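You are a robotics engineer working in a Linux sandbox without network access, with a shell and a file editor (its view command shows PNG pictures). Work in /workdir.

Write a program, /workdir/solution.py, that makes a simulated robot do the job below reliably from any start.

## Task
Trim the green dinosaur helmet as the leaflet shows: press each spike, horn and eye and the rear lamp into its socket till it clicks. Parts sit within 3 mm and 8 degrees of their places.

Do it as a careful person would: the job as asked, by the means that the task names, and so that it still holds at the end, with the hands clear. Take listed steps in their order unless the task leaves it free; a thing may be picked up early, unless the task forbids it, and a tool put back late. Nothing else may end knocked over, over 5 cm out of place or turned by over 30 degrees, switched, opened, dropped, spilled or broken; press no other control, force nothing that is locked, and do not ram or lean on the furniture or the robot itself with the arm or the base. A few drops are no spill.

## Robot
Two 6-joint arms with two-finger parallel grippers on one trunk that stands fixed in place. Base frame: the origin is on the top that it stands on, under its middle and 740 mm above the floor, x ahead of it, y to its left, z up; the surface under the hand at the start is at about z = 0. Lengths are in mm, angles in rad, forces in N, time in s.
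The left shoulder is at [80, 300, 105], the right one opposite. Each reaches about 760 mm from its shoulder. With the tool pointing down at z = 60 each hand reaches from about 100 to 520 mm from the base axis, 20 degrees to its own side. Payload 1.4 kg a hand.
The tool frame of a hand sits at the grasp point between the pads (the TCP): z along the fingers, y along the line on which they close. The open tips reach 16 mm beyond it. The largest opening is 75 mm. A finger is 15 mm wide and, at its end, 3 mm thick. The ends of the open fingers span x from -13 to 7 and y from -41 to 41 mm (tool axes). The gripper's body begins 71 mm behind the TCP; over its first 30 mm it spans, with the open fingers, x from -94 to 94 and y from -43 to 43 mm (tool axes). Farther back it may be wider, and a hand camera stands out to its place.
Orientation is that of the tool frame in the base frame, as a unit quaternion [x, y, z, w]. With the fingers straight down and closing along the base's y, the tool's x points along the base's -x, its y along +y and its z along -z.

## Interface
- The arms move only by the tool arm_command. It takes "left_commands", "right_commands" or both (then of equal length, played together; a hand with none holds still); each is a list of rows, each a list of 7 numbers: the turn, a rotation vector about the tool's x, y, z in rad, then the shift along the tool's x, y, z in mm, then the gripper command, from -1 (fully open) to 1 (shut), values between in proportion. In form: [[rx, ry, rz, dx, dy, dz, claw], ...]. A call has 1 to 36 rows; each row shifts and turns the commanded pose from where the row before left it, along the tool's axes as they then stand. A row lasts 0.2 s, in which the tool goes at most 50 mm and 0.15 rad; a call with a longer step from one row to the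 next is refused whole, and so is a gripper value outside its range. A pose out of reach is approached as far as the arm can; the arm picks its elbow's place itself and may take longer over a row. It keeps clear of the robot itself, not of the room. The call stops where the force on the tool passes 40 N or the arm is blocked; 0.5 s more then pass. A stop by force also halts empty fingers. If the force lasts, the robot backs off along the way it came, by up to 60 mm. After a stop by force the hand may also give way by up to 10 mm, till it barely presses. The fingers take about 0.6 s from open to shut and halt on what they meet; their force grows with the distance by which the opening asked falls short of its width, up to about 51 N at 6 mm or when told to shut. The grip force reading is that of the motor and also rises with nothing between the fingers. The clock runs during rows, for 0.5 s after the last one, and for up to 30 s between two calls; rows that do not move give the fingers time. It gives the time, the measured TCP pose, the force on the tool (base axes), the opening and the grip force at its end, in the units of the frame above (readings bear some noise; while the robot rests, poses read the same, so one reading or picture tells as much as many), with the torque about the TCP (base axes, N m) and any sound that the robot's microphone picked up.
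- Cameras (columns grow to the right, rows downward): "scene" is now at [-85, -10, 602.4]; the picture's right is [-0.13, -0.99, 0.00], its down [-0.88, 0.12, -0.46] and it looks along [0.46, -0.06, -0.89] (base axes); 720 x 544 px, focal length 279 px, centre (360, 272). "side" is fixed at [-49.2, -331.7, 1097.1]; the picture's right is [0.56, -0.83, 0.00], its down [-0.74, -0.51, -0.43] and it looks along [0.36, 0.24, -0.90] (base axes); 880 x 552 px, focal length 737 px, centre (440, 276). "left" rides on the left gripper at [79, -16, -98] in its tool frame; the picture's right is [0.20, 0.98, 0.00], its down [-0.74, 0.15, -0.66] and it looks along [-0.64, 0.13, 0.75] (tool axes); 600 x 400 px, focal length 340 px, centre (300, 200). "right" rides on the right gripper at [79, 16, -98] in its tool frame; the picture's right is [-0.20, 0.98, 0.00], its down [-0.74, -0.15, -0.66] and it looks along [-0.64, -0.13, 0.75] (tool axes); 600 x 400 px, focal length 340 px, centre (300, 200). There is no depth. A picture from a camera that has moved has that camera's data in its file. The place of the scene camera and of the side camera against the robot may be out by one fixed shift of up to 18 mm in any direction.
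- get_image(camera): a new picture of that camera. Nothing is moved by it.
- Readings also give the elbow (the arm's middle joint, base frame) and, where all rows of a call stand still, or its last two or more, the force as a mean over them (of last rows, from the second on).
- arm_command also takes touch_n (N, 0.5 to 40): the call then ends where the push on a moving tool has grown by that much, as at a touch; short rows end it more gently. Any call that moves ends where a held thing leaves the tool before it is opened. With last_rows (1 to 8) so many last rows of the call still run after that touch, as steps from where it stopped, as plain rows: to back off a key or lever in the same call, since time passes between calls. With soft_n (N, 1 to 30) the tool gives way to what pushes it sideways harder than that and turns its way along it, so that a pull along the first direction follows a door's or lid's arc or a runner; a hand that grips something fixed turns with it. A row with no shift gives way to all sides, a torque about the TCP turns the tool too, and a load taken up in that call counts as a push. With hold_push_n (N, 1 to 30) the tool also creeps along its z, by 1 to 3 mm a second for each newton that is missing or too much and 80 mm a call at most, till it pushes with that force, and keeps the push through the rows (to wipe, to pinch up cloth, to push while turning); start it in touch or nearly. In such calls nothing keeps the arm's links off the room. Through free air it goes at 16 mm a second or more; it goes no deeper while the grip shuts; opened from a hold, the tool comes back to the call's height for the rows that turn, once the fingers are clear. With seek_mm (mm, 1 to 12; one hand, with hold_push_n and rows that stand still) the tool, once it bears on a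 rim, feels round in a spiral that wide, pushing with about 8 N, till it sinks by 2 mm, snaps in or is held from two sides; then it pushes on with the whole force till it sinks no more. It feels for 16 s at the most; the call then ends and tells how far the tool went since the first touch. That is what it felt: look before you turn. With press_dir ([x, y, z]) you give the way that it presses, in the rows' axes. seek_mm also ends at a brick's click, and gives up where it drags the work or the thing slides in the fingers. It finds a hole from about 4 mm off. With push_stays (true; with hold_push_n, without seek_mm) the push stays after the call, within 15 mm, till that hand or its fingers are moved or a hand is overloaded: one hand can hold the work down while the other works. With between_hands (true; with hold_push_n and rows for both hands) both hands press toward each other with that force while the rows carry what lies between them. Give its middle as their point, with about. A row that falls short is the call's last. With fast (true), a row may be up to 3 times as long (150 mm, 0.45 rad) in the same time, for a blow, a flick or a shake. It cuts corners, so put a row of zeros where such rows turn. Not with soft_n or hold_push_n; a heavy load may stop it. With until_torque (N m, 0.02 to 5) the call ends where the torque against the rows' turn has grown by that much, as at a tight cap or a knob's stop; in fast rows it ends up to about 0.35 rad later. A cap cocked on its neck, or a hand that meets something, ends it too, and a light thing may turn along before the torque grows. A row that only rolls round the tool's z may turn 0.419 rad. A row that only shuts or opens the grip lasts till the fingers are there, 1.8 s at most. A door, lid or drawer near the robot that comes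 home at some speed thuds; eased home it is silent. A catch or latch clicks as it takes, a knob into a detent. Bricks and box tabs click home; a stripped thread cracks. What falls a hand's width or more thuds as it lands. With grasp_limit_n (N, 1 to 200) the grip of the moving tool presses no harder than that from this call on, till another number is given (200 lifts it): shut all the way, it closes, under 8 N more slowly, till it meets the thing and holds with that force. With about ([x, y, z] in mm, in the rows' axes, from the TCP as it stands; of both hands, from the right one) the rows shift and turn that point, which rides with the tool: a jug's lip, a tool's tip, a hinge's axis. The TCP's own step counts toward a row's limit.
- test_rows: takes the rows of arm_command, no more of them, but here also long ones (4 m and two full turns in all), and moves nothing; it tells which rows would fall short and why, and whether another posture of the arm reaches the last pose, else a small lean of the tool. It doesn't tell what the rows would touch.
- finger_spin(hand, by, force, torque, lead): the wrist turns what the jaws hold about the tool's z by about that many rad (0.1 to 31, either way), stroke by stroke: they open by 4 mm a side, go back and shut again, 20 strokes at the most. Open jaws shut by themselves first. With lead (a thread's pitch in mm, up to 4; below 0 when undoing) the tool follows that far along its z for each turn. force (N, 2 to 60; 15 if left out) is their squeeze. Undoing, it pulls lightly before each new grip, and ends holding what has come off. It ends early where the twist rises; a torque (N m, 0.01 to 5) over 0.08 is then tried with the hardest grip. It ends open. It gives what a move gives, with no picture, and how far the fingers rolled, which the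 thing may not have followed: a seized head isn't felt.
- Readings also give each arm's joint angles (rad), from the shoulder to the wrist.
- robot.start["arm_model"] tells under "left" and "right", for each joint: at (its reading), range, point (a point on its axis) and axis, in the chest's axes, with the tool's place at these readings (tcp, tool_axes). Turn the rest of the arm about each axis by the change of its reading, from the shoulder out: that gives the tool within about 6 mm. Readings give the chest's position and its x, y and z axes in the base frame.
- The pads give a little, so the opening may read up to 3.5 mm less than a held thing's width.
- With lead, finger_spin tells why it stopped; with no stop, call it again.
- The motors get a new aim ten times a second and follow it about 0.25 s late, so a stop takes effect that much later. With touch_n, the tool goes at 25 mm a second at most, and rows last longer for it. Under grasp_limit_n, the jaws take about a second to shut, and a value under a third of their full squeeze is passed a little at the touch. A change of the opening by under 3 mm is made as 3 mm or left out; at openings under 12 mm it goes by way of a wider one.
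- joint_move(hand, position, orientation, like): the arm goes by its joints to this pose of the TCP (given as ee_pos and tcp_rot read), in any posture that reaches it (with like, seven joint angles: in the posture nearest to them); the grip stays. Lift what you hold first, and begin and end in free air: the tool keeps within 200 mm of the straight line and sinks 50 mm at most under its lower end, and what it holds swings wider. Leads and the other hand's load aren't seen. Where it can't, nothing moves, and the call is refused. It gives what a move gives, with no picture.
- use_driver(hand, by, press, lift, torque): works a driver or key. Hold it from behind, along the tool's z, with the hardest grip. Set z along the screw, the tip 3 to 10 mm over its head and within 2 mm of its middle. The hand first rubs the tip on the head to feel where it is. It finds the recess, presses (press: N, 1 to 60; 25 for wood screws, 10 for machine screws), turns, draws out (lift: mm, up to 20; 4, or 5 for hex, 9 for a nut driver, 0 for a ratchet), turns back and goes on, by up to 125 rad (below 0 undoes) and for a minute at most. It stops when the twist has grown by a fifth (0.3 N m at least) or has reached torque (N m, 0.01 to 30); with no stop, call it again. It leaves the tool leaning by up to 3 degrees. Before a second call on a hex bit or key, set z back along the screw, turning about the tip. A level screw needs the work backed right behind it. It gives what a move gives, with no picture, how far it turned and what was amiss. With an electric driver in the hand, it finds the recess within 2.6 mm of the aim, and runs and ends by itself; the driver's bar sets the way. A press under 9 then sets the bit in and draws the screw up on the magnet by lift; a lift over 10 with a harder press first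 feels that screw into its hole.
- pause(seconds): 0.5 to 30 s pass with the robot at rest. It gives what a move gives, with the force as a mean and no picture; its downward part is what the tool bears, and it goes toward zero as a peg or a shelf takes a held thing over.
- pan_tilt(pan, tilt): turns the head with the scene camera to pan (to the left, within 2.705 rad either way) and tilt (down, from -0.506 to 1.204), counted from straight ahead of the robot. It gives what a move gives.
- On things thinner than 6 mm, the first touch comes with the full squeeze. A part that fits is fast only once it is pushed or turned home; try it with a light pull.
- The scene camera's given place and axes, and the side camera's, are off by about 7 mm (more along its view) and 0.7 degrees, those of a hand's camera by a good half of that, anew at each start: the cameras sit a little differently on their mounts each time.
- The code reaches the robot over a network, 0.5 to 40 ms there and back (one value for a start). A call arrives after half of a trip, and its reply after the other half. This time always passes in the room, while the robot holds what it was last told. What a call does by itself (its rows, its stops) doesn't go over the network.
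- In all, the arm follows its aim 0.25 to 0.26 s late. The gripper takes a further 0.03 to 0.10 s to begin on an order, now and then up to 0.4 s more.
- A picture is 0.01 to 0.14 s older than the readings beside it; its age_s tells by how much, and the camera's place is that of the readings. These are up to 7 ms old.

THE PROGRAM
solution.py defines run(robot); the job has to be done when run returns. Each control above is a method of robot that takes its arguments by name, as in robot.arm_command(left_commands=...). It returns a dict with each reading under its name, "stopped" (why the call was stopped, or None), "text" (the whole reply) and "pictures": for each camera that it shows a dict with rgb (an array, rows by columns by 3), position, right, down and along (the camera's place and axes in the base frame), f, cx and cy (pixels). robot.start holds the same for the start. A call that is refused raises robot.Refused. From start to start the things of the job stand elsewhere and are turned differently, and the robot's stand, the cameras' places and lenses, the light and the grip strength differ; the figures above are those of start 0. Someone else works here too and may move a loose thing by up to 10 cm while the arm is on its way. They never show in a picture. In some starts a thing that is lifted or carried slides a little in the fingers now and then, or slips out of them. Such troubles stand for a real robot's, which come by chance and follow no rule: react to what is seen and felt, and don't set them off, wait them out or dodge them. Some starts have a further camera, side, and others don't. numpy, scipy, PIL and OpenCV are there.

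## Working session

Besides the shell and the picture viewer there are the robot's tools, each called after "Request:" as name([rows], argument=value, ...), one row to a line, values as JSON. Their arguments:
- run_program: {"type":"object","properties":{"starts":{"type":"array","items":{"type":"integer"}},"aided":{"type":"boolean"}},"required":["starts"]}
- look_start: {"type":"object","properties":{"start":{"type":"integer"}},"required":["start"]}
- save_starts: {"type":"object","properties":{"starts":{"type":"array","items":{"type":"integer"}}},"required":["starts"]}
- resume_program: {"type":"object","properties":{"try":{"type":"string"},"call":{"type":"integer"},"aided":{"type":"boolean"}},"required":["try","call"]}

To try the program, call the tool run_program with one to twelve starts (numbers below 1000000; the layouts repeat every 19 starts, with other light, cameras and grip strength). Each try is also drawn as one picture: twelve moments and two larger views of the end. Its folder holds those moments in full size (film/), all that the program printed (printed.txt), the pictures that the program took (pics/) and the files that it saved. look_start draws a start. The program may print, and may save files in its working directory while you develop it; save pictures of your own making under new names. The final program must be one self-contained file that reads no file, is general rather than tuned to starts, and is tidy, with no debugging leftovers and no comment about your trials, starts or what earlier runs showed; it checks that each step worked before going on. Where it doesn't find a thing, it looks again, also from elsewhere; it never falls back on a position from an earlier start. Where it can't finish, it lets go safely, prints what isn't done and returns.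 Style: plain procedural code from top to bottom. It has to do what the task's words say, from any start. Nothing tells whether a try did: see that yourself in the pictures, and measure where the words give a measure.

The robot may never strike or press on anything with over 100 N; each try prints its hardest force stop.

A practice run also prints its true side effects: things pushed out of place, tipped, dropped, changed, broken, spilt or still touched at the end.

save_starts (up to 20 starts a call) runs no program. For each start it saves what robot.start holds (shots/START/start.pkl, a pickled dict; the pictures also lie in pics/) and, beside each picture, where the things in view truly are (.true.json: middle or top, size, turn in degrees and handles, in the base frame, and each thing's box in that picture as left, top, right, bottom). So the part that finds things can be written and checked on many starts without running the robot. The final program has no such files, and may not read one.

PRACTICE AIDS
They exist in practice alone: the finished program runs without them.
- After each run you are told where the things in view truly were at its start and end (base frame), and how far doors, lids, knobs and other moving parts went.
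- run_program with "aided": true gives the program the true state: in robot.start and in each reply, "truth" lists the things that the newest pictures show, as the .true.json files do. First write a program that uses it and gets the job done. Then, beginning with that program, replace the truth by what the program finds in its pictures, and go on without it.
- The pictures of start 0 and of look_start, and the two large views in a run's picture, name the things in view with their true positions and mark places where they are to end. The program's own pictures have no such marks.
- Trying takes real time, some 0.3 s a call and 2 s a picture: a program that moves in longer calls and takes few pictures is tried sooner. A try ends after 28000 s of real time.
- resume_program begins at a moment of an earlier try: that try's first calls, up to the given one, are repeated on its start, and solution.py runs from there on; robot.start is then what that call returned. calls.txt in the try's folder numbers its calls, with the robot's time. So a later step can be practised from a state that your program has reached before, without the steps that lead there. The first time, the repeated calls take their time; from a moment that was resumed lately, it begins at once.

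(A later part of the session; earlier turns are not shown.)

```bash
cd /workdir; cat src/s6_views.py src/s7_match.py src/s8_calibrate.py
```

```text
# ---------------------------------------------------------------- pictures

def camera_mount(side, errors):
    right, down, along = [(0.2035 * side, 0.979, 0), (-0.738, 0.1535 * side, -0.657), (-0.6435, 0.134 * side, 0.754)]
    return nudged(frame((78.6, -16.3 * side, -98.0), along, right), errors[..., 6:12])


def camera_pose(side, q, errors):
    chain = Record(side=side, base=calibrated_base(side, errors))
    return forward(chain, q + joint_errors(side, q, errors))[0] @ camera_mount(side, errors)


def hidden(eye, points, obstacles, margin=0.0, short=3.0, beyond=False):
    """Which points an obstacle hides from the eye (or, with beyond, also backs)."""
    blocked = np.zeros(len(points), bool)
    eye = np.broadcast_to(eye, points.shape)
    for thing in obstacles:
        local = inv(thing.T)
        start, end = apply(local, eye), apply(local, points)
        for piece in solids(thing.shape):
            middle = (piece.points.min(0) + piece.points.max(0)) / 2
            near = norm(np.cross(middle - start, unit(end - start))) < norm(piece.points - middle).max() + margin
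            if near.any():
                slope = (end - start)[near] @ piece.normals.T + 1e-9
                cross = (piece.reach + margin - start[near] @ piece.normals.T) / slope
                enter, leave = np.where(slope < 0, cross, 0).max(1), np.where(slope > 0, cross, 9).min(1)
                blocked[near] |= enter < np.minimum(leave, 9 if beyond else 1 - short / norm(end - start)[near])
    return blocked


def viewpoint(cell, arm, target, direction, distance, room=25.0, subject=None, roll=None):
    """Tool pose from which the hand's camera has a free sight of the target from about that direction; its cost."""
    obstacles = obstacles_for(cell, arm)
    directions = unit(unit(direction) + cell.random.normal(0, 1, (160, 3)) * np.linspace(0, 0.6, 160)[:, None])
    eyes = target + distance * cell.random.uniform(0.9, 1.15, (160, 1)) * directions
    rim = np.r_[[(0, 0, 0)], 14 * np.eye(3), -14 * np.eye(3)[:2]]
    blocked = hidden(np.repeat(eyes, len(rim), 0), np.tile(target + rim, (len(eyes), 1)),
                     [thing for thing in obstacles if thing is not subject]).reshape(len(eyes), -1).mean(1)
    rolls = pose(rot(EZ, np.arange(20) * np.pi / 10) @ rot(EX, -0.17 - 25 / distance))
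    tools = frame(eyes, -directions, (1, 0.3, 0.01))[:, None] @ rolls @ inv(camera_mount(arm.side, arm.errors))
    q = inverse(arm, tools)
    costs = (2.5 * norm(directions - unit(direction)) + 4 * blocked)[:, None]
    costs = costs + (norm((q - true_joints(arm)) * JOINT_LEVERS) / 1200 if roll is None else 0.4 * abs(q[..., 5] - roll))
    costs = np.where((joint_margin(arm, q) > 0.08) & (eyes[:, None, 2] > 60), costs, np.inf).ravel()
    order = np.argsort(costs)[:np.isfinite(costs).sum()]
    for first in range(0, len(order), 150):
        batch = order[first:first + 150]
        free = batch[arm_clearance(arm, q.reshape(-1, 6)[batch], tool_balls(arm), obstacles, room + 1) > room]
        if len(free):
            return tools.reshape(-1, 4, 4)[free[0]], costs[free[0]]
    return None, np.inf


def new_view(picture, C, cov, blockers, parts=()):
    """A picture with its camera's pose, how unsure that is, and what may hide things: (body, margin) and parts."""
    return Record(rgb=picture['rgb'], f=picture['f'], C=C, cov=cov, blockers=blockers, parts=parts,
                  centre=np.array([picture['cx'], picture['cy']]) - 0.5, layers={})


def covered(view, points, but=None, by_parts=True):
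    """Which points something other than that thing hides."""
    blocked = ~in_picture(view, project(view, points))
    for other, margin in view.blockers + [(part, 0.5) for part in view.parts if by_parts and part.T is not None]:
        if other is not but and not blocked.all():
            blocked[~blocked] = hidden(view.C[:3, 3], points[~blocked], [other], margin, 0.5 if margin > 0 else 4.0)
    return blocked


def footprint(view, thing):
    """The pixels that a thing covers."""
    mask = np.zeros(view.rgb.shape[:2], np.uint8)
    for piece in solids(thing.shape):
        ends = apply(thing.T, piece.edges.reshape(-1, 3)).reshape(-1, 2, 3)
        points = np.linspace(ends[:, 0], ends[:, 1], 9).reshape(-1, 3)
        points = points[apply(inv(view.C), points)[:, 2] > 40]
        if len(points):
            cv2.fillConvexPoly(mask, cv2.convexHull(np.int32(project(view, points))), 1)
    return mask


def project(view, points):
    local = apply(inv(view.C), points)
    return local[..., :2] / np.maximum(local[..., 2:], 1.0) * view.f + view.centre


def in_picture(view, pixels, border=3):
    return ((pixels > border) & (pixels < np.array(view.rgb.shape[1::-1]) - 1 - border)).all(-1)


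def on_level(view, pixels, z):
    """Where the rays through the pixels come down to that height."""
    rays = np.insert((np.asarray(pixels) - view.centre) / view.f, 2, 1.0, axis=-1) @ view.C[:3, :3].T
    return view.C[:3, 3] + rays * (z - view.C[2, 3]) / np.minimum(rays[..., 2:], -1e-3)


def sample(image, pixels):
    flat = pixels.reshape(-1, pixels.shape[-2], 2).astype(np.float32)
    values = cv2.remap(image, flat, None, cv2.INTER_LINEAR, borderMode=cv2.BORDER_REPLICATE)
    return values.reshape(pixels.shape[:-1] + image.shape[2:])


# ---------------------------------------------------------------- matching outlines to a picture
# Each paint has a mix of red, green and blue in which it is brighter than what surrounds it, and the step in
# that mix that makes a fair edge. Cream is so near to the table's colour that a step either way counts.

PAINTS = {'purple': ((0.3, -1.2, 0.8), 12), 'orange': ((1.0, -0.4, -0.9), 14), 'yellow': ((0.4, 0.6, -1.5), 14),
          'red': ((1.0, -1.2, -0.1), 12), 'white': ((-0.3, 0.0, 1.0), 7), 'black': ((-0.5, -0.4, -0.1), 12),
          'cream': ((0.4, 0.4, 0.2), 4), 'green': ((-0.9, 1.0, -0.1), 7), 'socket': ((0.5, -1.0, 0.5), 8),
          'vent': ((0.5, -1.0, 0.5), 8), 'blue': ((-1.0, 0.0, 0.8), 7), 'hole': ((0.0, -0.4, -0.6), 7),
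          'paper': ((0.2, 0.2, 0.6), 10)}


def edge_steps(view, paints, pixels, normals, reach):
    """How much the paint's mix drops across each pixel, in units of a fair edge."""
    steps = np.zeros(pixels.shape[:-1], np.float32)
    for paint in set(paints):
        mix, fair = PAINTS[paint]
        if (paint, reach) not in view.layers:
            view.layers[paint, reach] = cv2.GaussianBlur(np.float32(view.rgb) @ np.float32(mix) / fair, (0, 0), 0.2 + 0.5 * reach)
        layer, which = view.layers[paint, reach], paints == paint
        at, across = pixels[..., which, :], reach * normals[which]
        step = sample(layer, at - across) - sample(layer, at + across)
        steps[..., which] = abs(step) if paint == 'cream' else step
    return steps


def outline(view, thing, T, spacing):
    """Points of a thing's visible outline, their outward directions in the picture and their paints."""
    eye = apply(inv(T), view.C[:3, 3])
    points, planes, paints = [np.zeros((0, 3))], [np.zeros((0, 3))], []
    for piece in thing.shape:
        if piece.paint is None or piece.facing is not None and unit(eye - piece.points[0]) @ piece.facing < 0.35:
            continue
        edges = piece.edges
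        if piece.facing is None:
            edges = edges[(piece.faces @ np.append(eye, 1)).prod(1) < 0]
        a, b = edges[:, 0] - eye, edges[:, 1] - eye
        along = np.r_[0, np.cumsum(norm(unit(a) - unit(b))) * view.f]
        count = int(along[-1] / spacing) + 4 if len(edges) else 0
        edge, share = np.divmod(np.interp((np.arange(count) + 0.5) / max(count, 1) * along[-1], along, range(len(along))), 1)
        a, b = a[edge.astype(int)], b[edge.astype(int)]
        found, plane = eye + a + share[:, None] * (b - a), np.cross(a, b)
        plane *= np.sign(plane @ (eye - piece.points.mean(0)))[:, None]
        keep = np.ones(count, bool)
        for other in solids(thing.shape) if piece.facing is None else []:
            if other is not piece:
                keep &= ~hidden(eye, found, [body([other], np.eye(4))], 0.3, 0.5, beyond=other.paint == piece.paint)
        points.append(found[keep])
        planes.append(plane[keep])
        paints += [piece.paint] * keep.sum()
    points, paints = apply(T, np.vstack(points)), np.array(paints)
    normals = unit((np.vstack(planes) @ T[:3, :3].T @ view.C[:3, :3])[:, :2])
    keep = ~covered(view, points, getattr(thing, 'stands_for', thing))
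    return points[keep], normals[keep], paints[keep]


def pixel_slopes(view, T, points):
    """How the points' pixels move with a step of the thing's pose."""
    local = apply(inv(view.C), points)
    lens = np.concatenate([np.broadcast_to(np.eye(2), (len(points), 2, 2)), -local[:, :2, None] / local[:, 2:, None]], 2)
    moves = np.concatenate([-skew(points - T[:3, 3]), np.broadcast_to(np.eye(3), (len(points), 3, 3))], 2)
    return view.f / local[:, 2:, None] * lens @ view.C[:3, :3].T @ moves


def support(steps):
    return steps / (1 + abs(steps))


def coarse_fit(view, thing, T, cov, random, samples):
    """Search the poses that the covariance allows, from coarse to fine; gives the best and its score."""
    points, normals, paints = outline(view, thing, T, 5.0)
    if len(points) < 8:
        return T, -1.0
    few = random.permutation(len(points))[:160]
    points, normals, paints = points[few], normals[few], paints[few]
    pixels, slopes = project(view, points), pixel_slopes(view, T, points) @ np.linalg.cholesky(cov)
    middle, shape = np.zeros(6), np.eye(6)
    for _ in range(6):
        blur = np.sqrt(((np.einsum('ni,nij->nj', normals, slopes) @ shape) ** 2).sum(1).mean())
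        tries = middle + np.r_[[np.zeros(6)], random.normal(0, 1.2, (samples, 6))] @ shape.T
        moved = pixels + (tries @ slopes.reshape(-1, 6).T).reshape(len(tries), -1, 2)
        steps = edge_steps(view, paints, moved, normals, 2 if blur < 6 else 4 if blur < 14 else 8)
        scores = (support(steps / 2) * in_picture(view, moved, 0)).mean(1) - 0.004 * (tries ** 2).sum(1)
        best = tries[np.argsort(-scores)[:max(samples // 25, 10)]]
        middle, shape = best[:3].mean(0), np.linalg.cholesky(np.cov(best.T) + 0.15 * shape @ shape.T)
        if blur < 2.0:
            break
    return nudged(T, np.linalg.cholesky(cov) @ best[0]), scores.max()


def fine_fit(view, thing, T, expected, cov):
    """Pull the outline onto the nearest edges; gives the pose, what the edges tell of it and how well they fit."""
    told, score = np.zeros((6, 6)), 0.0
    for turn, reach in enumerate((4.0, 3.0, 2.5, 2.0, 1.5, 1.5)):
        if turn % 2 == 0:
            points, normals, paints = outline(view, thing, T, 3.0)
            local = apply(inv(T), points)
        if len(points) < 12:
            return Record(T=expected, told=np.zeros((6, 6)), score=0.0, count=0)
        points = apply(T, local)
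        offsets = np.arange(-reach - 1, reach + 1.1, 0.5)
        pixels = project(view, points) + offsets[:, None, None] * normals
        beside = normals[:, ::-1] * (1.2, -1.2)
        steps = edge_steps(view, paints, pixels + np.array([-1, 0, 1])[:, None, None, None] * beside, normals, 1).mean(0)
        before, here, after = steps[:-2], steps[1:-1], steps[2:]
        liking = support(here) * ((here >= before) & (here > after)) * np.exp(-0.5 * (offsets[1:-1, None] / reach) ** 2)
        at = liking.argmax(0), np.arange(len(points))
        bend = np.minimum(before[at] - 2 * here[at] + after[at], -1e-6)
        misses = offsets[1:-1][at[0]] + 0.25 * np.clip((before[at] - after[at]) / bend, -2, 2)
        strength = np.where(liking[at] > 0, support(here[at]), 0)
        weights = strength ** 2 / (1 + (misses / (0.4 * reach)) ** 2) * min(1.0, 150 / len(points)) / 0.5 ** 2
        slopes = np.einsum('ni,nij->nj', normals, pixel_slopes(view, T, points))
        told, prior = slopes.T @ (slopes * weights[:, None]), np.linalg.inv(cov)
        T = nudged(T, np.linalg.solve(told + prior, slopes.T @ (weights * misses) + prior @ step_between(T, expected)))
        score = (strength * np.exp(-0.5 * misses ** 2)).mean()
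    return Record(T=T, told=told, score=score, count=len(points))


def joint_spread(view, T, cov):
    arm = lever(T[:3, 3] - view.C[:3, 3])
    return cov + arm @ view.cov @ arm.T


def fit(view, thing, random, samples=300):
    """Where the picture shows a thing, taking the camera's pose as right."""
    cov = joint_spread(view, thing.T, thing.cov)
    rough = coarse_fit(view, thing, thing.T, cov, random, samples)[0]
    return fine_fit(view, thing, rough, thing.T, cov)


def adopt(view, thing, found, camera=True):
    """Share what a fit found between the thing's pose and the camera's, by how unsure each was."""
    arm, cov = lever(thing.T[:3, 3] - view.C[:3, 3]), joint_spread(view, thing.T, thing.cov)
    gain = np.linalg.solve(np.eye(6) + found.told @ cov, found.told)
    thing.T = nudged(thing.T, thing.cov @ np.linalg.solve(cov, step_between(thing.T, found.T)))
    thing.cov = thing.cov - thing.cov @ gain @ thing.cov
    if camera:
        view.C = thing.T @ inv(found.T) @ view.C
        view.cov = view.cov - view.cov @ arm.T @ gain @ arm @ view.cov


# ---------------------------------------------------------------- calibration
# Every sight of the helmet or a tray ties an arm's readings to where its camera truly was; every sight of the
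# fingers ties the camera to the hand.

JOINT_PLAY = 0.002


def camera_slopes(arm, q):
    """Camera poses at these readings, and how they move with the arm's errors."""
    nudge = np.r_[[0 * ERRORS_SPREAD], np.diag(ERRORS_SPREAD * 1e-3)]
    poses = camera_pose(arm.side, q[..., None, :] + nudge[:, :1] * 0, arm.errors + nudge)
    slopes = step_between(poses[..., :1, :, :], poses[..., 1:, :, :]) / (ERRORS_SPREAD[:, None] * 1e-3)
    return poses[..., 0, :, :], np.swapaxes(slopes, -1, -2)


def play_spread(slopes):
    """What no calibration foretells about a camera's pose."""
    return JOINT_PLAY ** 2 * slopes[..., :6] @ np.swapaxes(slopes[..., :6], -1, -2) + spread(0.001, 0.4)


def calibrate(cell, rounds=2):
    """Fit both arms' errors and the poses of the helmet and the trays to all sights so far."""
    things, count = [cell.helmet] + cell.trays, len(ERRORS_SPREAD)
    arm_slots = [slice(count * a, count * (a + 1)) for a in range(2)]
    slots = {id(thing): slice(2 * count + 6 * t, 2 * count + 6 * t + 6) for t, thing in enumerate(things)}
    for _ in range(rounds):
        told = block_diag(*[np.diag(ERRORS_SPREAD ** -2)] * 2, *[np.linalg.inv(thing.first_cov) for thing in things])
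        pull = told @ np.concatenate([ERRORS_USUAL - arm.errors for arm in cell.arms]
                                     + [step_between(thing.T, thing.first_T) for thing in things])
        for arm, arm_slot in zip(cell.arms, arm_slots):
            poses, slopes = camera_slopes(arm, np.array([sight.q for sight in arm.sights]).reshape(-1, 6))
            for sight, C, slope in zip(arm.sights, poses, slopes):
                moves = np.zeros((6, len(told)))
                if sight.thing is None:
                    C, T, play = camera_mount(arm.side, arm.errors), np.eye(4), spread(0.001, 0.2)
                    slope = np.eye(count)[6:12]
                else:
                    T, play = sight.thing.T, play_spread(slope)
                    moves[:, slots[id(sight.thing)]] = -np.eye(6)
                reach, miss = lever(T[:3, 3] - C[:3, 3]), step_between(C @ sight.seen, T)
                moves[:, arm_slot] = reach @ slope
                weight = np.linalg.solve(np.eye(6) + sight.told @ reach @ play @ reach.T, sight.told)
                sight.misfit, new = miss @ weight @ miss, sight.misfit is None
                weight = weight if new else weight / (1 + sight.misfit / 20)
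                told += moves.T @ weight @ moves
                pull += moves.T @ weight @ miss
        step, cov = np.linalg.solve(told, pull), np.linalg.inv(told)
        anchor = slots[id(cell.helmet)]
        cov = cov - cov[:, anchor] @ np.linalg.solve(cov[anchor, anchor] + spread(0.002, 1.0), cov[anchor])
        for arm, slot in zip(cell.arms, arm_slots):
            arm.errors, arm.errors_cov = arm.errors + step[slot], cov[slot, slot]
            arm.base = calibrated_base(arm.side, arm.errors)
        for thing in things:
            slot = slots[id(thing)]
            thing.T, thing.cov = nudged(thing.T, step[slot]), cov[slot, slot]
```

```bash
cd /workdir; cat src/s90_fixtures.py src/s91_parts.py
```

```text
# ---------------------------------------------------------------- colours
# A tint is log(red / green) and log(blue / green), counted from the table's, with the distance that still matches.

TINTS = {'purple': (0.31, 0.78, 0.3), 'orange': (0.46, -0.62, 0.28), 'yellow': (0.05, -0.85, 0.3),
         'red': (0.95, 0.17, 0.5), 'green': (-0.6, -0.4, 0.3), 'blue': (-0.19, 0.3, 0.1),
         'paper': (-0.05, 0.13, 0.13), 'pale': (-0.05, 0.08, 0.17)}


def window(view, size):
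    """A square of pixels about that wide on the table."""
    return np.ones((int(size * view.f / (view.C[2, 3] + 40)) | 1,) * 2, np.uint8)


def tinted(view, tint):
    """How well each pixel has that tint. Paper must also be brighter than the table, a pale part than its rim."""
    red, green, blue = np.moveaxis(np.log(cv2.GaussianBlur(np.float32(view.rgb), (0, 0), 0.8) + 8), 2, 0)
    tints = np.dstack([red - green, blue - green])
    table = (norm(tints - np.float32([0.09, -0.22])) < 0.11) & (green > 4.0)
    tints -= np.median(tints[table][::7], 0) if table.sum() > 500 else np.float32([0.08, -0.2])
    match = np.float32(norm(tints - np.float32(TINTS[tint][:2])) < TINTS[tint][2])
    if tint not in ('paper', 'pale'):
        return match
    weight = np.float32((norm(tints) < 0.05) & table) + 1e-4
    redness, level = (cv2.blur(weight * layer, (101, 101)) / cv2.blur(weight, (101, 101))
                      for layer in (tints[..., 0], green))
    if tint == 'paper':
        return match * (green - level > 0.09)
    whiteness = np.clip(redness - tints[..., 0], 0, 0.06)
    relief = cv2.morphologyEx(np.maximum(green + 2.5 * whiteness, level - 0.5), cv2.MORPH_TOPHAT, window(view, 40))
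    return match * np.minimum(relief / 0.3, 1) * np.minimum(whiteness / 0.025, 1)


# ---------------------------------------------------------------- the things that stay where they are

TABLE_SPOTS = grid(np.arange(-20, 720, 15), np.arange(-780, 500, 15), (0,))


def search_table(view, tint, patch, half, taken=()):
    """Pose on the table at which a flat patch of a thing best covers the pixels of its tint."""
    votes = 2 * tinted(view, tint) - 1
    for thing, _ in view.blockers:
        votes[footprint(view, thing) > 0] = 0
    square = grid(*[np.linspace(-1, 1, 6)] * 2)
    ring = square[abs(square).max(1) == 1]
    points = apply(patch, np.insert(np.r_[square * 0.85 * half, ring * (np.array(half) + 20)], 2, 0, axis=1))
    spots = TABLE_SPOTS[[all(norm(spot - thing.T[:3, 3]) > 200 for thing in taken) for spot in TABLE_SPOTS]]
    poses = pose(rot(EZ, np.radians(np.arange(-24, 25, 6)))[:, None], spots).reshape(-1, 4, 4)
    scores = []
    for some in np.array_split(poses, 9):
        pixels = project(view, apply(some, points))
        seen = sample(votes, pixels) * in_picture(view, pixels)
        scores.append(seen[:, :len(square)].mean(1) - np.maximum(seen[:, len(square):], 0).mean(1))
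    scores = np.concatenate(scores)
    return poses[scores.argmax()], scores.max()


def scene_view(cell, pan, tilt):
    note(cell, cell.robot.pan_tilt(pan=pan, tilt=tilt))
    picture = cell.robot.get_image(camera='scene')['pictures']['scene']
    blockers = [(arm_body(arm, true_joints(arm), 0.0), 5.0) for arm in cell.arms]
    return new_view(picture, frame(picture['position'], picture['along'], picture['right']), spread(0.012, 11.0),
                    blockers, cell.parts)


def find_fixture(cell, view, shape, tint, patch, half, taken=()):
    T, cover = search_table(view, tint, patch, half, taken)
    if cover < 0.25:
        raise Setback(f'nothing {tint} of the right size is in sight')
    tries = [fit(view, body(shape, T, spread((0.002, 0.002, 0.07), (12, 12, 0.5))), cell.random, 800) for _ in range(4)]
    T = max(tries, key=lambda found: found.score).T
    T = frame(on_level(view, project(view, T[:3, 3]), 0.0), EZ, T[:3, 0])
    cov = spread((0.004, 0.004, 0.035), (14, 14, 0.7))
    return body(shape, T, cov, first_T=T, first_cov=cov, holes=TRAY_HOLES)


def find_fixtures(cell):
    """Find the helmet, the two trays and the leaflet with the head's camera."""
    for pan, tilt in ((-0.25, 1.0), (-0.55, 0.9), (0.1, 0.9), (-0.25, 0.7)):
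        view = scene_view(cell, pan, tilt)
        try:
            helmet = find_fixture(cell, view, HELMET, 'green', pose(p=(8, 0, 75)), (95, 80))
            leaflet = find_fixture(cell, view, LEAFLET, 'paper', LEAFLET_FACE, LEAFLET_HALF)
            trays = []
            for _ in range(2):
                trays.append(find_fixture(cell, view, TRAY, 'blue', pose(p=(0, 0, TRAY_TOP)), TRAY_HALF, trays))
        except Setback:
            continue
        cell.helmet, cell.leaflet, cell.trays, cell.jig = helmet, leaflet, trays, body(JIG, helmet.T)
        cell.fixtures = [helmet, cell.jig, leaflet, body(ROBOT_STAND, np.eye(4))] + trays
        return view
    raise Setback('the helmet, its trays and the leaflet were not all found')


def refit_leaflet(cell, views):
    leaflet = cell.leaflet
    for view in sorted(views, key=lambda view: -len(outline(view, leaflet, leaflet.T, 10.0)[0]))[:5]:
        found = fit(view, leaflet, cell.random, 600)
        if found.score > 0.5 and found.count > 80:
            adopt(view, leaflet, found, camera=False)


def find_holes(cell, tray, views):
    """Measure the dark spots of a tray; the large ones, and those in which a spike stands, take a spike's tab."""
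    square, large, marks = grid(np.arange(-12, 13), np.arange(-12, 13), (0,)), [], []
    for hole in TRAY_HOLES:
        points = apply(tray.T, hole + square)
        shades = [sample(view.rgb, project(view, points))[:, 2] for view in views
                  if norm(points[0] - view.C[:3, 3]) < 520 and not covered(view, points[::52] + EZ).any()]
        area = np.median([(shade < 0.62 * np.median(shade)).sum() for shade in shades]) if shades else 0
        taken = any(norm(part.T[:3, 3] - points.mean(0)) < 6 for part in cell.parts
                    if part.T is not None and not part.kind.round)
        if taken or 72 < area < 170:
            large.append(hole)
        if taken or 20 < area < 170:
            marks.append(mark(pose(p=hole), circle(16) * (6.0 if taken or area > 72 else 4.0), 'hole'))
    tray.holes, tray.shape = large, TRAY + marks


def raise_arms(cell):
    """Lift both hands straight up and draw them back, out of the way and out of the head's sight."""
    for arm in cell.arms:
        rise = joints_for(arm, shifted(tool_pose(arm), np.arange(10, 120, 10)[:, None] * EZ))
        rise = np.r_[[true_joints(arm)], rise[~np.isnan(rise).any(1)]]
        follow(cell, arm, np.r_[rise, joint_line(rise[-1], PARK)], 35.0)


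# ---------------------------------------------------------------- looking with a hand

def take_shot(cell, arm):
    other = other_arm(cell, arm)
    return Record(arm=arm, q=arm.q, opening=arm.opening, other=arm_body(other, true_joints(other), 0.0),
                  picture=cell.robot.get_image(camera=arm.name)['pictures'][arm.name])


def view_of(cell, shot):
    """A hand's picture, placed by all that is known of its arm by now."""
    arm = shot.arm
    q, slopes = shot.q + joint_errors(arm.side, shot.q, arm.errors), camera_slopes(arm, shot.q)[1]
    hand = body(hand_shape(shot.opening), forward(arm, q)[0], spread(1e-5, 1e-3))
    upper_arm = body(arm_body(arm, q, 0.0).shape[-1:], np.eye(4))
    blockers = [(hand, 1.5), (upper_arm, 1.0), (shot.other, 5.0)] + [(thing, 0.0) for thing in cell.fixtures]
    view = new_view(shot.picture, hand.T @ camera_mount(arm.side, arm.errors),
                    slopes @ arm.errors_cov @ slopes.T + play_spread(slopes), blockers, cell.parts)
    view.hand = hand
    if arm.held is not None:
        arm.held.T = hand.T @ arm.in_hand
    return view


def look(cell, arm):
    return view_of(cell, take_shot(cell, arm))


def learn_from(cell, shot):
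    """Add what a picture shows of the fingers, the helmet and the trays to the arm's sights."""
    arm, view = shot.arm, view_of(cell, shot)
    own = new_view(shot.picture, camera_mount(arm.side, arm.errors), arm.errors_cov[6:12, 6:12] + spread(0.001, 0.4), [])
    found = fit(own, body(view.hand.shape, np.eye(4), view.hand.cov), cell.random, 800)
    if found.score > 0.65:
        arm.sights.append(Record(q=shot.q, thing=None, seen=inv(own.C) @ found.T, told=found.told / 3, misfit=None))
    for thing in [cell.helmet] + cell.trays:
        found = fit(view, thing, cell.random, 1000)
        if found.score > 0.45 and found.count > 120:
            arm.sights.append(Record(q=shot.q, thing=thing, seen=inv(view.C) @ found.T, told=found.told, misfit=None))
            adopt(view, thing, found)
            view.hand.T = view.C @ inv(camera_mount(arm.side, arm.errors))
    calibrate(cell)
    cell.jig.T = frame(cell.helmet.T[:3, 3] * (1, 1, 0), EZ, cell.helmet.T[:3, 0])


def study_cell(cell):
    """Look at the helmet from many postures and over the table; gives the shots."""
    shots, layer = [], body([solid(box((-50, -800, 0), (750, 550, 58)))], np.eye(4))
    for arm in cell.arms:
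        side, middle = arm.side, cell.helmet.T[:3, 3]
        tour = [(middle + 70 * EZ, (x, y * side, z), distance, roll) for x, y, z, distance, roll in [
            (-0.5, 0.5, 1, 360, 0), (-1, 0.1, 0.9, 330, 1.2), (-0.6, 1, 0.7, 330, -1.2), (-0.1, 1, 0.45, 420, 0),
            (0.2, 1, 0.9, 330, 1.2), (0, 0.1, 1, 300, -1.2), (-0.6, -0.3, 1, 330, 0)]]
        tour += [(middle + (x, y * side, 60), (-0.1, 0, 1), 330, None)
                 for x, y in ((150, 170), (-120, 150), (-100, 400), (130, 400))]
        for stop, (target, direction, distance, roll) in enumerate(tour):
            cell.fixtures.append(layer)
            goal = viewpoint(cell, arm, target, direction, distance, 60 if stop < 2 else 35, cell.helmet, roll)[0]
            try:
                if goal is not None:
                    arm.claw = -1.0 if stop < 3 else 0.7
                    travel(cell, arm, goal)
            except Setback:
                goal = None
            cell.fixtures.pop()
            if goal is not None:
                shots.append(take_shot(cell, arm))
                learn_from(cell, shots[-1])
        park(cell, arm)
    calibrate(cell, 4)
    return shots


# ---------------------------------------------------------------- finding the parts

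RESTING_SPREAD = spread((0.035, 0.035, 0.14), (3.5, 3.5, 0.8))


def floor_under(cell, place):
    """Height of what a thing at that place would rest on."""
    for thing in cell.trays + [cell.jig]:
        reach = thing.shape[0].points.max(0)
        if (abs(apply(inv(thing.T), place)[:2]) < reach[:2]).all():
            return reach[2]
    return 0.0


def attitudes(cell, kind, view, pixel):
    """For each way in which a part of that kind may rest where the picture shows it, its poses."""
    groups = []
    for R in kind.rests:
        upright = abs(R[2, 2]) > 0.99
        yaws = [0.0] * 2 if upright and kind.round else np.arange(10 if upright else 20) * np.pi / 10
        height = resting(kind, R, np.zeros(3))[2] @ (0, 0, 0.4 * kind.height, 1)
        floor = floor_under(cell, on_level(view, pixel, height + 9))
        place = on_level(view, pixel, floor + height) - height * EZ
        groups.append([resting(kind, rot(EZ, yaw) @ R, place) for yaw in yaws])
    place = on_level(view, pixel, TRAY_TOP + 0.4 * kind.height)
    for hole in np.vstack([apply(tray.T, TRAY_HOLES) for tray in cell.trays]):
        if norm((hole - place)[:2]) < 20:
            groups.append([pose(rot(EZ, yaw), hole) for yaw in np.arange(1 if kind.round else 10) * np.pi / 10])
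    return groups


def weigh(cell, guess, views):
    """Fit a guess to several pictures in turn; its score tells how well it explains them."""
    scores, counts = [0.0], [1e-6]
    for view in views:
        found = fit(view, guess, cell.random, 200)
        if found.count > 15:
            miss = step_between(guess.T, found.T)
            surprise = miss @ np.linalg.solve(joint_spread(view, guess.T, guess.cov), miss)
            if found.score > 0.3:
                adopt(view, guess, found, camera=False)
            scores.append(found.score - 0.004 * surprise)
            counts.append(found.count)
    guess.score = np.average(scores, weights=counts)
    return guess


def merit(guess):
    """Above zero where a guess fits well enough; a horn's outline is the easiest to find by chance."""
    return guess.score - (0.6 if guess.kind is HORN else 0.5)


def first_guess(cell, kind, view, T, part):
    guess, cov = body(kind.shape, T, RESTING_SPREAD, kind=kind, stands_for=part), spread((0.02, 0.02, 0.14), (5, 5, 0.8))
    found, guess.score = coarse_fit(view, guess, T, joint_spread(view, T, cov), cell.random, 100)
    guess.T = pose(rot(EZ, step_between(T, found)[2]) @ T[:3, :3], on_level(view, project(view, found[:3, 3]), T[2, 3]))
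    return guess


def examine(cell, kinds, views, pixel, part=None):
    """The best guess for what shows at that pixel of the first view."""
    guesses = []
    for kind in kinds:
        for poses in attitudes(cell, kind, views[0], pixel):
            group = sorted((first_guess(cell, kind, views[0], T, part) for T in poses), key=lambda guess: -guess.score)
            guesses += [weigh(cell, guess, views) for guess in group[:2 if kind.round else 3]]
    return max(guesses, key=merit)


def presence(cell, view, tint):
    """For each pixel, how much of a small part's area round it has the tint."""
    layer = tinted(view, tint) * (1 - cv2.dilate(footprint(view, cell.leaflet), window(view, 10)))
    if tint == 'pale':
        layer *= 1 - 0.75 * np.float32(cv2.dilate(footprint(view, cell.jig), window(view, 8)))
    return cv2.blur(cv2.blur(layer, window(view, 13).shape), window(view, 13).shape)


def leads(cell, views, tint):
    """Places where a part of that tint may be, the likeliest first, each with the view and pixel that show it."""
    found, layers = [], [presence(cell, view, tint) for view in views]
    for view, layer in zip(views, layers):
        pixels = np.argwhere((layer > 0.15) & (layer == cv2.dilate(layer, window(view, 22))))[:, ::-1]
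        pixels = pixels[np.unique(pixels // 12, axis=0, return_index=True)[1]]
        for pixel in pixels[~covered(view, on_level(view, pixels, 26.0), by_parts=False)]:
            place = on_level(view, pixel, 16 + floor_under(cell, on_level(view, pixel, 34.0)))
            if (place > TABLE_SPOTS[0] - 40)[:2].all() and (place < TABLE_SPOTS[-1] + 40)[:2].all():
                found.append(Record(view=view, pixel=pixel, place=place))
    if not found:
        return []
    places, votes, weights = np.array([lead.place for lead in found]), 0.0, 0.5
    for view, layer in zip(views, layers):
        weight = ~covered(view, places + 6 * EZ, by_parts=False) / np.maximum(norm(places - view.C[:3, 3]) / 400, 1) ** 2
        votes += weight * sample(cv2.dilate(layer, window(view, 12)), project(view, places))
        weights += weight
    return [found[k] for k in np.argsort(-votes / weights) if votes[k] > 0.1 * weights[k]]


def lost_parts(cell, tint=None):
    return [part for part in cell.parts if part.T is None and tint in (None, part.kind.tint)]


def middle_of(part):
    return apply(part.T, (0, 0, 0.4 * part.kind.height))


def accounted_for(cell, lead):
    known = [part for part in cell.parts if part.T is not None]
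    return hidden(lead.view.C[:3, 3], on_level(lead.view, lead.pixel[None], 0.0), known, 3.0)[0]


def spot_parts(cell, views, patience):
    """Follow up the leads in these views until no part is missing."""
    for tint in dict.fromkeys(part.kind.tint for part in lost_parts(cell)):
        kinds, tried, found = [kind for kind in KINDS if kind.tint == tint], [], leads(cell, views, tint)
        for lead in found:
            if not lost_parts(cell, tint) or len(tried) >= patience:
                break
            if any(norm(lead.place - place) < 16 for place in tried) or accounted_for(cell, lead):
                continue
            tried.append(lead.place)
            lead = min((other for other in found if norm(other.place - lead.place) < 12),
                       key=lambda other: norm(other.place - other.view.C[:3, 3]))
            others = [view for view in views if view is not lead.view and not covered(view, lead.place[None] + 6 * EZ)[0]]
            others.sort(key=lambda view: norm(lead.place - view.C[:3, 3]))
            guess = examine(cell, kinds, [lead.view] + others[:2], lead.pixel)
            apart = all(norm(middle_of(guess) - middle_of(part)) > 14 for part in cell.parts if part.T is not None)
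            for part in [part for part in lost_parts(cell) if part.kind is guess.kind][:1]:
                if merit(guess) > 0 and apart:
                    part.T, part.cov, part.checked = guess.T, guess.cov, False
            for view in [lead.view] + others[:2]:
                view.layers.clear()


def look_at(cell, target, direction, distance, arm=None):
    """A picture of that place from about that direction, by the given arm or else by the one on its side."""
    first = cell.arms[int(target[1] < cell.helmet.T[1, 3] / 2)] if arm is None else arm
    for arm in (first, other_arm(cell, first)):
        park(cell, other_arm(cell, arm))
        goal = viewpoint(cell, arm, target, direction, distance, 18.0 if distance < 250 else 60.0)[0]
        if goal is not None:
            arm.claw = -0.6
            travel(cell, arm, goal)
            return look(cell, arm)
    raise Setback('a place is out of sight of both hands')


def search(cell, wanted, views=(), near=None):
    """Look over the table, always where the most is left unseen, until the wanted parts are found."""
    spots = TABLE_SPOTS[::3] + 24 * EZ
    reach = np.min([norm(spots - arm.base[:3, 3]) for arm in cell.arms], 0)
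    unseen = (clearance(spots[:, None], 0.0, cell.fixtures) > 2) * np.clip((640 - reach) / 100, 0, 1)
    if near is not None:
        unseen *= 1 + 60 * np.exp(-(norm(spots[:, :2] - near[:2]) / 120) ** 2)
    around, fresh = norm(spots[:, None] - spots) < 110, []
    for _ in range(24):
        if all(part.T is not None for part in wanted):
            return
        for view in views:
            unseen *= np.where(covered(view, spots - 10 * EZ) | (norm(spots - view.C[:3, 3]) > 480), 1.0, 0.3)
        best = np.argmax((around @ unseen) * (unseen > 0))
        unseen[around[best]] *= 0.6
        try:
            views = [look_at(cell, spots[best], EZ + cell.random.normal(0, 0.2, 3), 290.0)]
        except Setback:
            views = []
            continue
        fresh = fresh[-5:] + views
        spot_parts(cell, fresh, 4)


def inspect(cell, part, arm=None):
    """Make sure of a part's attitude from two close views; if it isn't there, it is lost."""
    target, turn = middle_of(part), cell.random.uniform(0, 2 * np.pi)
    views = [look_at(cell, target, rot(EZ, turn) @ direction, 205.0, arm) for direction in ((0.25, 0, 1), (-0.6, 0.6, 1))]
    kinds = [kind for kind in KINDS if kind.tint == part.kind.tint]
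    unmoved = weigh(cell, body(part.shape, part.T, RESTING_SPREAD, kind=part.kind, stands_for=part), views)
    guess = max(examine(cell, kinds, views, project(views[0], target), part), unmoved, key=merit)
    if merit(guess) < -0.03 or guess.kind is not part.kind:
        lose(part)
        spot_parts(cell, views, 3)
        raise Setback(f'a {part.kind.name} is not where it was')
    part.T, part.cov, part.checked = guess.T, guess.cov, True
    for other in cell.parts:
        if other is not part and other.T is not None and other.socket is None and norm(middle_of(other) - target) < 80:
            other.cov = RESTING_SPREAD
            weigh(cell, other, views)


def lose(part):
    part.T, part.last_place, part.checked = None, part.T[:3, 3], False


def survey(cell):
    """Calibrate the arms and find the fixtures, the trays' holes and all parts."""
    raise_arms(cell)
    find_fixtures(cell)
    views = [view_of(cell, shot) for shot in study_cell(cell)]
    refit_leaflet(cell, views)
    spot_parts(cell, views, 14)
    for tray in cell.trays:
        find_holes(cell, tray, views)
    search(cell, cell.parts, views)
```

```bash
cd /workdir; cat src/s92_handle.py src/s93_job.py dev/trace.py dev/ov.py dev/ed.py dev/lib.py dev/l2.py
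```

```text
# ---------------------------------------------------------------- picking up and putting in

HELD_SPREAD = spread((0.015, 0.06, 0.015), (2.0, 0.3, 2.0))


def glide(cell, arm, goal, pace=6.0):
    """Move straight to a tool pose that is near."""
    T = tool_pose(arm)
    path = joints_for(arm, nudged(T, np.linspace(0, 1, 9)[1:, None] * step_between(T, goal)))
    if np.isnan(path).any():
        raise Setback('a pose is out of reach')
    follow(cell, arm, path, pace)


def anchor(cell, arm, view, thing):
    """Fit a thing in a close view and shift the arm's foot so that the hand stands to it as it is seen to."""
    before, found = view.C, fit(view, thing, cell.random, 700)
    if found.score < 0.42 or found.count < 25:
        return False
    adopt(view, thing, found)
    correction = view.C @ inv(before)
    arm.base, view.hand.T = correction @ arm.base, correction @ view.hand.T
    return True


def close_look(cell, arm, fixtures):
    """A view that is placed by those of the fixtures that it shows; whether the first is among them."""
    view = look(cell, arm)
    view.cov = view.cov + spread(0.008, 2.0)
    return view, [anchor(cell, arm, view, body(thing.shape, thing.T, spread(0.001, 0.3), stands_for=thing))
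                  for thing in fixtures][:1] == [True]


def between_pads(arm, in_hand):
    """The nearest pose in the hand that the pads allow: they square a part up, but it may slide along them."""
    planned = inv(arm.held.kind.grips.T[arm.grip])
    return nudged(planned, step_between(planned, in_hand) * (0, 1, 0, 1, 0, 1))


def see_held(cell, arm, view):
    """Measure how the part sits in the hand."""
    part, turn = arm.held, block_diag(*[view.hand.T[:3, :3]] * 2)
    own = Record(**{**vars(view), 'cov': spread(0.002, 0.4)})
    for doubt in (1.0, 3.0):
        part.T, part.cov = view.hand.T @ between_pads(arm, arm.in_hand), doubt ** 2 * turn @ HELD_SPREAD @ turn.T
        found = fit(own, part, cell.random, 800)
        if found.score > 0.5:
            part.T, arm.in_hand = found.T, inv(view.hand.T) @ found.T
            return
    if found.count > 40 and found.score < 0.3:
        raise Setback(f'the {part.kind.name} does not sit in the hand as it should')


def check_hold(arm):
    if not -4.5 < arm.opening - arm.held.kind.grips.width[arm.grip] < 2.0:
        raise Setback(f'the {arm.name} hand does not hold the {arm.held.kind.name} squarely')


def widest_opening(cell, arm, part, tool, width):
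    """As much room for the part as its neighbours leave."""
    q, obstacles = joints_for(arm, tool), surroundings(cell, part)
    gaps = [gap for gap in (8.0, 6.5, 5.0) if clearance(*arm_balls(arm, q, grip_balls(arm, width, gap)), obstacles) > 2]
    return width + 2 * max(gaps + [FINGER_GAP])


def pick(cell, plan):
    arm, part, grips = plan.arm, plan.part, plan.part.kind.grips
    part.T, grip, width = plan.start, grips.T[plan.grip], grips.width[plan.grip]
    park(cell, other_arm(cell, arm))
    arm.claw = claw_for(widest_opening(cell, arm, part, part.T @ grip, width))
    travel(cell, arm, shifted(part.T @ grip, HOVER * EZ))
    part.cov = spread((0.025, 0.025, 0.06), (2.5, 2.5, 0.7))
    for height in (10.0, 0.0):
        if not anchor(cell, arm, close_look(cell, arm, [])[0], part):
            part.checked = False
            raise Setback(f'the {part.kind.name} is not where it was')
        glide(cell, arm, shifted(part.T @ grip, height * EZ))
    in_hand = inv(tool_pose(arm)) @ part.T
    set_opening(cell, arm, 0.0)
    arm.held, arm.grip, part.checked = part, plan.grip, False
    arm.in_hand = between_pads(arm, in_hand)
    check_hold(arm)
    glide(cell, arm, shifted(tool_pose(arm), HOVER * EZ), 8.0)
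    check_hold(arm)
    see_held(cell, arm, look(cell, arm))


def peg_end(arm, goal):
    """Where the end of the held part's peg is, in the frame of its goal."""
    return apply(inv(goal) @ tool_pose(arm) @ arm.in_hand, -PEG * EZ)


def bring_peg(cell, arm, goal, place, pace=5.0):
    glide(cell, arm, goal @ pose(p=np.asarray(place) + PEG * EZ) @ inv(arm.in_hand), pace)


def line_up(cell, arm, holder, goal, height):
    view, seen = close_look(cell, arm, [holder])
    if not seen:
        raise Setback('the place for the part is not seen clearly')
    check_hold(arm)
    see_held(cell, arm, view)
    bring_peg(cell, arm, goal, height * EZ)


def enter(cell, arm, holder, goal):
    """Lower the peg into its hole. Where it lands on the rim the hole is not, so the next try aims elsewhere."""
    line_up(cell, arm, holder, goal, 6.0)
    line_up(cell, arm, holder, goal, 2.0)
    spots = grid(*[np.arange(-4, 4.1, 0.5)] * 2, (0,))
    chance, near = np.exp(-0.5 * (norm(spots) / 1.4) ** 2), np.exp(-0.5 * (norm(spots[:, None] - spots) / 1.1) ** 2)
    bias = np.zeros(3)
    for _ in range(9):
        aim = spots[np.argmax(near @ chance)]
        bring_peg(cell, arm, goal, aim - bias - 7.5 * EZ, 4.0)
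        reached = peg_end(arm, goal)
        if reached[2] < -4.2:
            return
        chance *= 1 - 0.9 * np.exp(-0.5 * (norm(spots[:, :2] - reached[:2]) / 1.1) ** 2)
        bring_peg(cell, arm, goal, reached * (1, 1, 0) + 6.0 * EZ)
        bring_peg(cell, arm, goal, spots[np.argmax(near @ chance)] + 2.0 * EZ)
    bring_peg(cell, arm, goal, 10.0 * EZ)
    raise Setback('the peg did not find its hole')


def push(cell, arm, T, point, up, forces):
    """From the tool pose T, press against up with more and more force until something clicks; then ease off."""
    q, cell.clicked = joints_for(arm, T), False
    free = arm.aim + readings_for(arm, q) - arm.q
    for force in forces:
        send(cell, arm, np.linspace(arm.aim, free + push_angles(arm, q, point, -force * up), 4)[1:])
        if cell.clicked:
            break
    send(cell, arm, np.linspace(arm.aim, free, 4)[1:])
    return cell.clicked


def let_go(cell, arm, up):
    """Open the hand and draw it off the part."""
    part, tool = arm.held, tool_pose(arm)
    part.T, part.cov = tool @ arm.in_hand, RESTING_SPREAD
    set_opening(cell, arm, widest_opening(cell, arm, part, tool, max(arm.opening + 1, part.kind.grips.width[arm.grip])))
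    arm.held = None
    glide(cell, arm, shifted(tool, HOVER * up))


def deliver(cell, plan):
    arm, part, goal, holder, up = plan.arm, plan.part, plan.goal, plan.station.holder, plan.station.up
    travel(cell, arm, shifted(goal, HOVER * up) @ inv(arm.in_hand), up)
    if holder is None:
        see_held(cell, arm, close_look(cell, arm, cell.trays + [cell.helmet])[0])
        glide(cell, arm, shifted(goal, 4.0 * EZ) @ inv(arm.in_hand))
        glide(cell, arm, shifted(goal, -3.0 * EZ) @ inv(arm.in_hand), 3.0)
        let_go(cell, arm, up)
        return
    enter(cell, arm, holder, goal)
    seated = shifted(tool_pose(arm), -(peg_end(arm, goal)[2] + PEG) * up)
    if plan.station.socket is None:
        glide(cell, arm, shifted(seated, -1.5 * up), 3.0)
        let_go(cell, arm, up)
        part.T, part.checked = goal, True
        return
    clicked = push(cell, arm, seated, goal[:3, 3], up, (8, 14, 18, 22, 26, 30))
    let_go(cell, arm, up)
    part.T, part.socket, part.clicked = goal, plan.station.socket, clicked


# ---------------------------------------------------------------- the job

def open_sockets(cell, kind):
    return [socket for socket in cell.sockets
            if socket.kind is kind and not any(part.socket is socket for part in cell.parts)]


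def loose_parts(cell, kind=None):
    return [part for part in cell.parts if part.socket is None and kind in (None, part.kind)]


def next_pair(cell, kind):
    """The part to fit next and its socket, from the pairing that is the cheapest in all."""
    parts, sockets = loose_parts(cell, kind), open_sockets(cell, kind)
    held = [arm.held for arm in cell.arms]
    if any(part.T is None for part in parts):
        search(cell, parts, near=[part.last_place for part in parts if part.T is None][0])
    if any(part.T is None for part in parts):
        raise Setback(f'a {kind.name} was not found')
    if len(parts) == 1:
        return parts[0], sockets[0]
    costs = np.array([[getattr(plan_transfer(cell, part, socket), 'cost', 40.0) for socket in sockets] for part in parts])
    costs -= 100 * np.array([[any(part is other for other in held)] for part in parts])
    pairs = [(0, 0), (1, 1)] if costs[0, 0] + costs[1, 1] < costs[0, 1] + costs[1, 0] else [(0, 1), (1, 0)]
    p, s = min(pairs, key=lambda pair: costs[pair])
    return parts[p], sockets[s]


def move_part(cell, part, socket):
    """Bring a part one station nearer to its socket or, with none, out of the way."""
    if all(arm.held is not part for arm in cell.arms):
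        if not part.checked:
            inspect(cell, part)
        plan = plan_transfer(cell, part, socket)
        if plan is None:
            raise Setback(f'no way to grip the {part.kind.name}')
        pick(cell, plan)
    plan = plan_transfer(cell, part, socket) or plan_transfer(cell, part, None)
    if plan is None:
        raise Setback(f'nowhere to put the {part.kind.name}')
    deliver(cell, plan)


def recover(cell):
    """After a setback: give up a part that is gone from the hand or held askew."""
    for arm in cell.arms:
        if arm.held is not None:
            try:
                check_hold(arm)
            except Setback:
                let_go(cell, arm, arm.way_up)


def fit_kind(cell, kind):
    cell.setbacks = 0
    while open_sockets(cell, kind) and cell.setbacks < 6:
        try:
            recover(cell)
            part, socket = next_pair(cell, kind)
            for _ in range(5):
                if part.socket is None:
                    move_part(cell, part, socket)
            cell.setbacks += part.socket is None
        except Setback as setback:
            print('Trying again:', setback)
            cell.setbacks += 1


def run(robot):
    cell = Record(robot=robot, arms=[new_arm(name, robot.start) for name in SIDES], fixtures=[], clicked=False,
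                  setbacks=0, random=np.random.default_rng(0), sockets=[Record(kind=kind, T=T) for kind, T in STEPS],
                  parts=[body(kind.shape, None, kind=kind, socket=None, last_place=None) for kind, _ in STEPS])
    survey(cell)
    for kind in KINDS:
        fit_kind(cell, kind)
    for arm in cell.arms:
        park(cell, arm)


import pickle, time, sys, traceback, os
np.set_printoptions(precision=1, suppress=True, linewidth=220, floatmode='fixed')
G_ = globals(); TR = Record(now=0.0, n=0, sends=[], cell=None, truth={}, t0=time.time(), last=None, fit=None, calls=0)
os.makedirs('ov', exist_ok=True); LOG = open('trace.txt', 'w')
def log(*a): print(f'{TR.now:5.0f} #{TR.calls}', *a, file=LOG, flush=True)
class Spy:
    def __init__(s, r): s.r = r; s.Refused = r.Refused; s.start = r.start
    def __getattr__(s, n):
        def f(**k):
            r = getattr(s.r, n)(**k); TR.calls += 1
            if 'time' in r: TR.now = r['time']; TR.last = r
            if r.get('truth'): TR.truth = r['truth']
            if 'heard' in r.get('text', ''): log('HEARD', [l for l in r['text'].split('\n') if 'heard' in l])
            if r.get('stopped'): log('STOP', r['stopped'])
            return r
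        return f
def wrap(name):
    def deco(fn):
        old = G_[name]; G_[name] = lambda *a, **k: fn(old, *a, **k)
    return deco
def overlay(view, things, tag):
    im = np.ascontiguousarray(view.rgb).copy()
    for th, T in things:
        for u in project(view, outline(view, th, T, 4.0)[0]):
            cv2.circle(im, tuple((u * 16).astype(int)), 12, (0, 255, 255) if th.shape[0].paint in ('purple', 'black') else (255, 0, 255), -1, cv2.LINE_AA, 4)
    TR.n += 1; cv2.imwrite(f'ov/{TR.n:03d}_{tag}.jpg', im[:, :, ::-1], [1, 90]); return f'ov{TR.n}'
def dstep(s): return f'{np.degrees(s[:3])}{s[3:]}'
def snap(cell, name):
    keep = cell.robot, [a.sights for a in cell.arms], [k.grips for k in KINDS]; cell.robot = None
    for k in KINDS: k.grips = None
    try: pickle.dump(cell, open(name + '.pkl', 'wb'))
    finally:
        cell.robot = keep[0]
        for k, g in zip(KINDS, keep[2]): k.grips = g
@wrap('fit')
def _(old, *a, **k):
    TR.fit = old(*a, **k); return TR.fit
@wrap('send')
def _(old, cell, arm, aims, **k):
    q0, a0 = arm.q, arm.aim
    try: old(cell, arm, aims, **k)
    finally: TR.sends.append((TR.calls, arm.name, sys._getframe(3).f_code.co_name, sys._getframe(2).f_code.co_name, q0, a0, np.array(aims), arm.q, TR.last[arm.name + '_contact_force'], TR.last[arm.name + '_moment']))
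@wrap('survey')
def _(old, cell):
    TR.cell = cell; old(cell); snap(cell, 'survey'); log('SURVEY', [p.kind.name for p in lost_parts(cell)], [len(t.holes) for t in cell.trays])
@wrap('look_at')
def _(old, cell, target, d, dist, arm=None):
    v = old(cell, target, d, dist, arm)
    if dist > 250: log('search', target)
    return v
@wrap('inspect')
def _(old, cell, part, *a):
    T = part.T; old(cell, part, *a); log('inspect', part.kind.name, part.T[:3, 3], f'tilt {np.degrees(np.arccos(min(part.T[2, 2], 1))):.0f}', 'moved', (part.T - T)[:3, 3])
@wrap('examine')
def _(old, cell, kinds, views, pixel, part=None):
    g = old(cell, kinds, views, pixel, part); log(' examine', g.kind.name, f'{g.score:.2f}', g.T[:3, 3], overlay(views[0], [(g, g.T)], 'exam')); return g
@wrap('anchor')
def _(old, cell, arm, view, thing):
    T0, P0 = view.hand.T, thing.T; ok = old(cell, arm, view, thing); f = TR.fit
    if f.count: log(' anchor', thing.shape[0].paint, f'{f.score:.2f}/{f.count}', 'hand', dstep(step_between(T0, view.hand.T)), 'thing', dstep(step_between(P0, thing.T)) if hasattr(thing, 'kind') else '', overlay(view, [(thing, thing.T)], 'part') if hasattr(thing, 'kind') or not ok else '')
    view.anchored = thing
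    return ok
@wrap('see_held')
def _(old, cell, arm, view):
    H = arm.in_hand
    try: old(cell, arm, view)
    finally: log(' held', f'{TR.fit.score:.2f}/{TR.fit.count} w{arm.opening:.1f}', 'change', dstep(step_between(H, arm.in_hand)), 'vs plan', dstep(step_between(inv(arm.held.kind.grips.T[arm.grip]), arm.in_hand)), overlay(view, [(t, t.T) for t in [arm.held] + ([view.anchored] if hasattr(view, 'anchored') else [])], 'held'))
def desc(p):
    g, st = p.part.kind.grips, p.station
    return f"{p.part.kind.name} {p.arm.name} w{g.width[p.grip]:.0f} p{np.degrees(g.pitch[p.grip]):.0f} c{g.cost[p.grip]:.1f} ->{'S' if st.socket else 'H' if st.holder else 'T'} {p.cost:.1f} {p.goal[:3, 3]}"
@wrap('pick')
def _(old, cell, plan):
    snap(cell, f'c{TR.calls}'); log('PICK', desc(plan)); old(cell, plan)
@wrap('deliver')
def _(old, cell, plan):
    snap(cell, f'c{TR.calls}'); log('DELIVER', desc(plan)); old(cell, plan)
@wrap('bring_peg')
def _(old, cell, arm, goal, place, *a):
    old(cell, arm, goal, place, *a); log('  peg', np.asarray(place), '->', peg_end(arm, goal))
@wrap('push')
def _(old, cell, arm, T, point, up, forces):
    s = G_['send']
    def send_(cell, arm, aims):
        s(cell, arm, aims); F = np.array(TR.last[arm.name + '_contact_force']); d = step_between(T, tool_pose(arm))
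        log('  push', f'F {F @ up:.1f} side {norm(F - up * (F @ up)):.1f} depth {d[3:] @ up:.1f} side {norm(np.cross(d[3:], up)):.1f} turn {np.degrees(norm(d[:3])):.1f} w{arm.opening:.1f}')
    G_['send'] = send_
    try: r = old(cell, arm, T, point, up, forces)
    finally: G_['send'] = s
    log('CLICK' if r else 'NOCLICK'); return r
_Setback_init = Setback.__init__
def _init(s, *a): Exception.__init__(s, *a); log('SETBACK', *a)
Setback.__init__ = _init
def print(*a, file=None, **k):
    import builtins
    if file is None: log('PRINT', *a)
    else: builtins.print(*a, file=file, **k)
_run = run
def run(robot):
    import builtins
    try: _run(Spy(robot))
    except Exception: log(traceback.format_exc()); builtins.print(traceback.format_exc().split('\n')[-2])
    finally:
        pickle.dump(TR.sends, open('sends.pkl', 'wb'))
        builtins.print('real', round(time.time() - TR.t0), 'sim', round(TR.now), 'clicked', sum(bool(getattr(p, 'clicked', 0)) for p in TR.cell.parts))
import sys;sys.path.insert(0,'/workdir/dev')
from ana import *
# usage: ov.py run_dir n1 n2 ... [full]
d=glob.glob(f'/workdir/runs/{sys.argv[1]}*')[0] if '_' not in sys.argv[1] else '/workdir/runs/'+sys.argv[1].replace('_','_start');ims=[];full='full' in sys.argv
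for n in sys.argv[2:]:
    if n=='full': continue
    if '_' in n: d='/workdir/runs/'+n.replace('_','_start');continue
    f=glob.glob(f'{d}/ov/{int(n):03d}_*')[0];im=cv2.imread(f)[:,:,::-1]
    ims.append(label(im if full else im[60:360,150:450],n))
sheet(ims,2 if full else 4)
def sub(f,a,b):
    f=f if f.startswith('/') else '/workdir/src/'+f
    s=open(f).read(); assert s.count(a)>=1,(f,a); open(f,'w').write(s.replace(a,b))
def cut(f,a,b,new):
    f=f if f.startswith('/') else '/workdir/src/'+f
    s=open(f).read();i=s.index(a);j=s.index(b,i+1) if b else len(s);open(f,'w').write(s[:i]+new+s[j:])
import glob,sys,pickle,json,time
for _f in sorted(glob.glob('/workdir/src/s[0-9]*.py')):
    exec(compile(open(_f).read(),_f,'exec'))
np.set_printoptions(precision=2,suppress=True,linewidth=200)
def truth_of(s):
    out={}
    for f in glob.glob(f'/workdir/shots/{s}/pics/*.true.json'):
        d=json.load(open(f))
        for t in (d if isinstance(d,list) else d['things']): out[(t['name'],tuple(t['centre']))]=t
    return list(out.values())
KIND={'tall spike':TALL,'medium spike':MEDIUM,'small spike':SMALL,'dinosaur horn':HORN,'dinosaur eye':EYE,'rear lamp':LAMP}
from lib import *
np.set_printoptions(precision=1,floatmode='fixed')
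S=pickle.load(open(f'/workdir/runs/{sys.argv[1].replace("_","_start")}/sends.pkl','rb'))
for r in S:
    if int(sys.argv[2])<=r[0]<=int(sys.argv[3]): print(r[0],r[1][0],r[2][:6],len(r[6]),'q',np.degrees(r[7]),'lag',np.degrees(r[6][-1]-r[7]),r[8])
```

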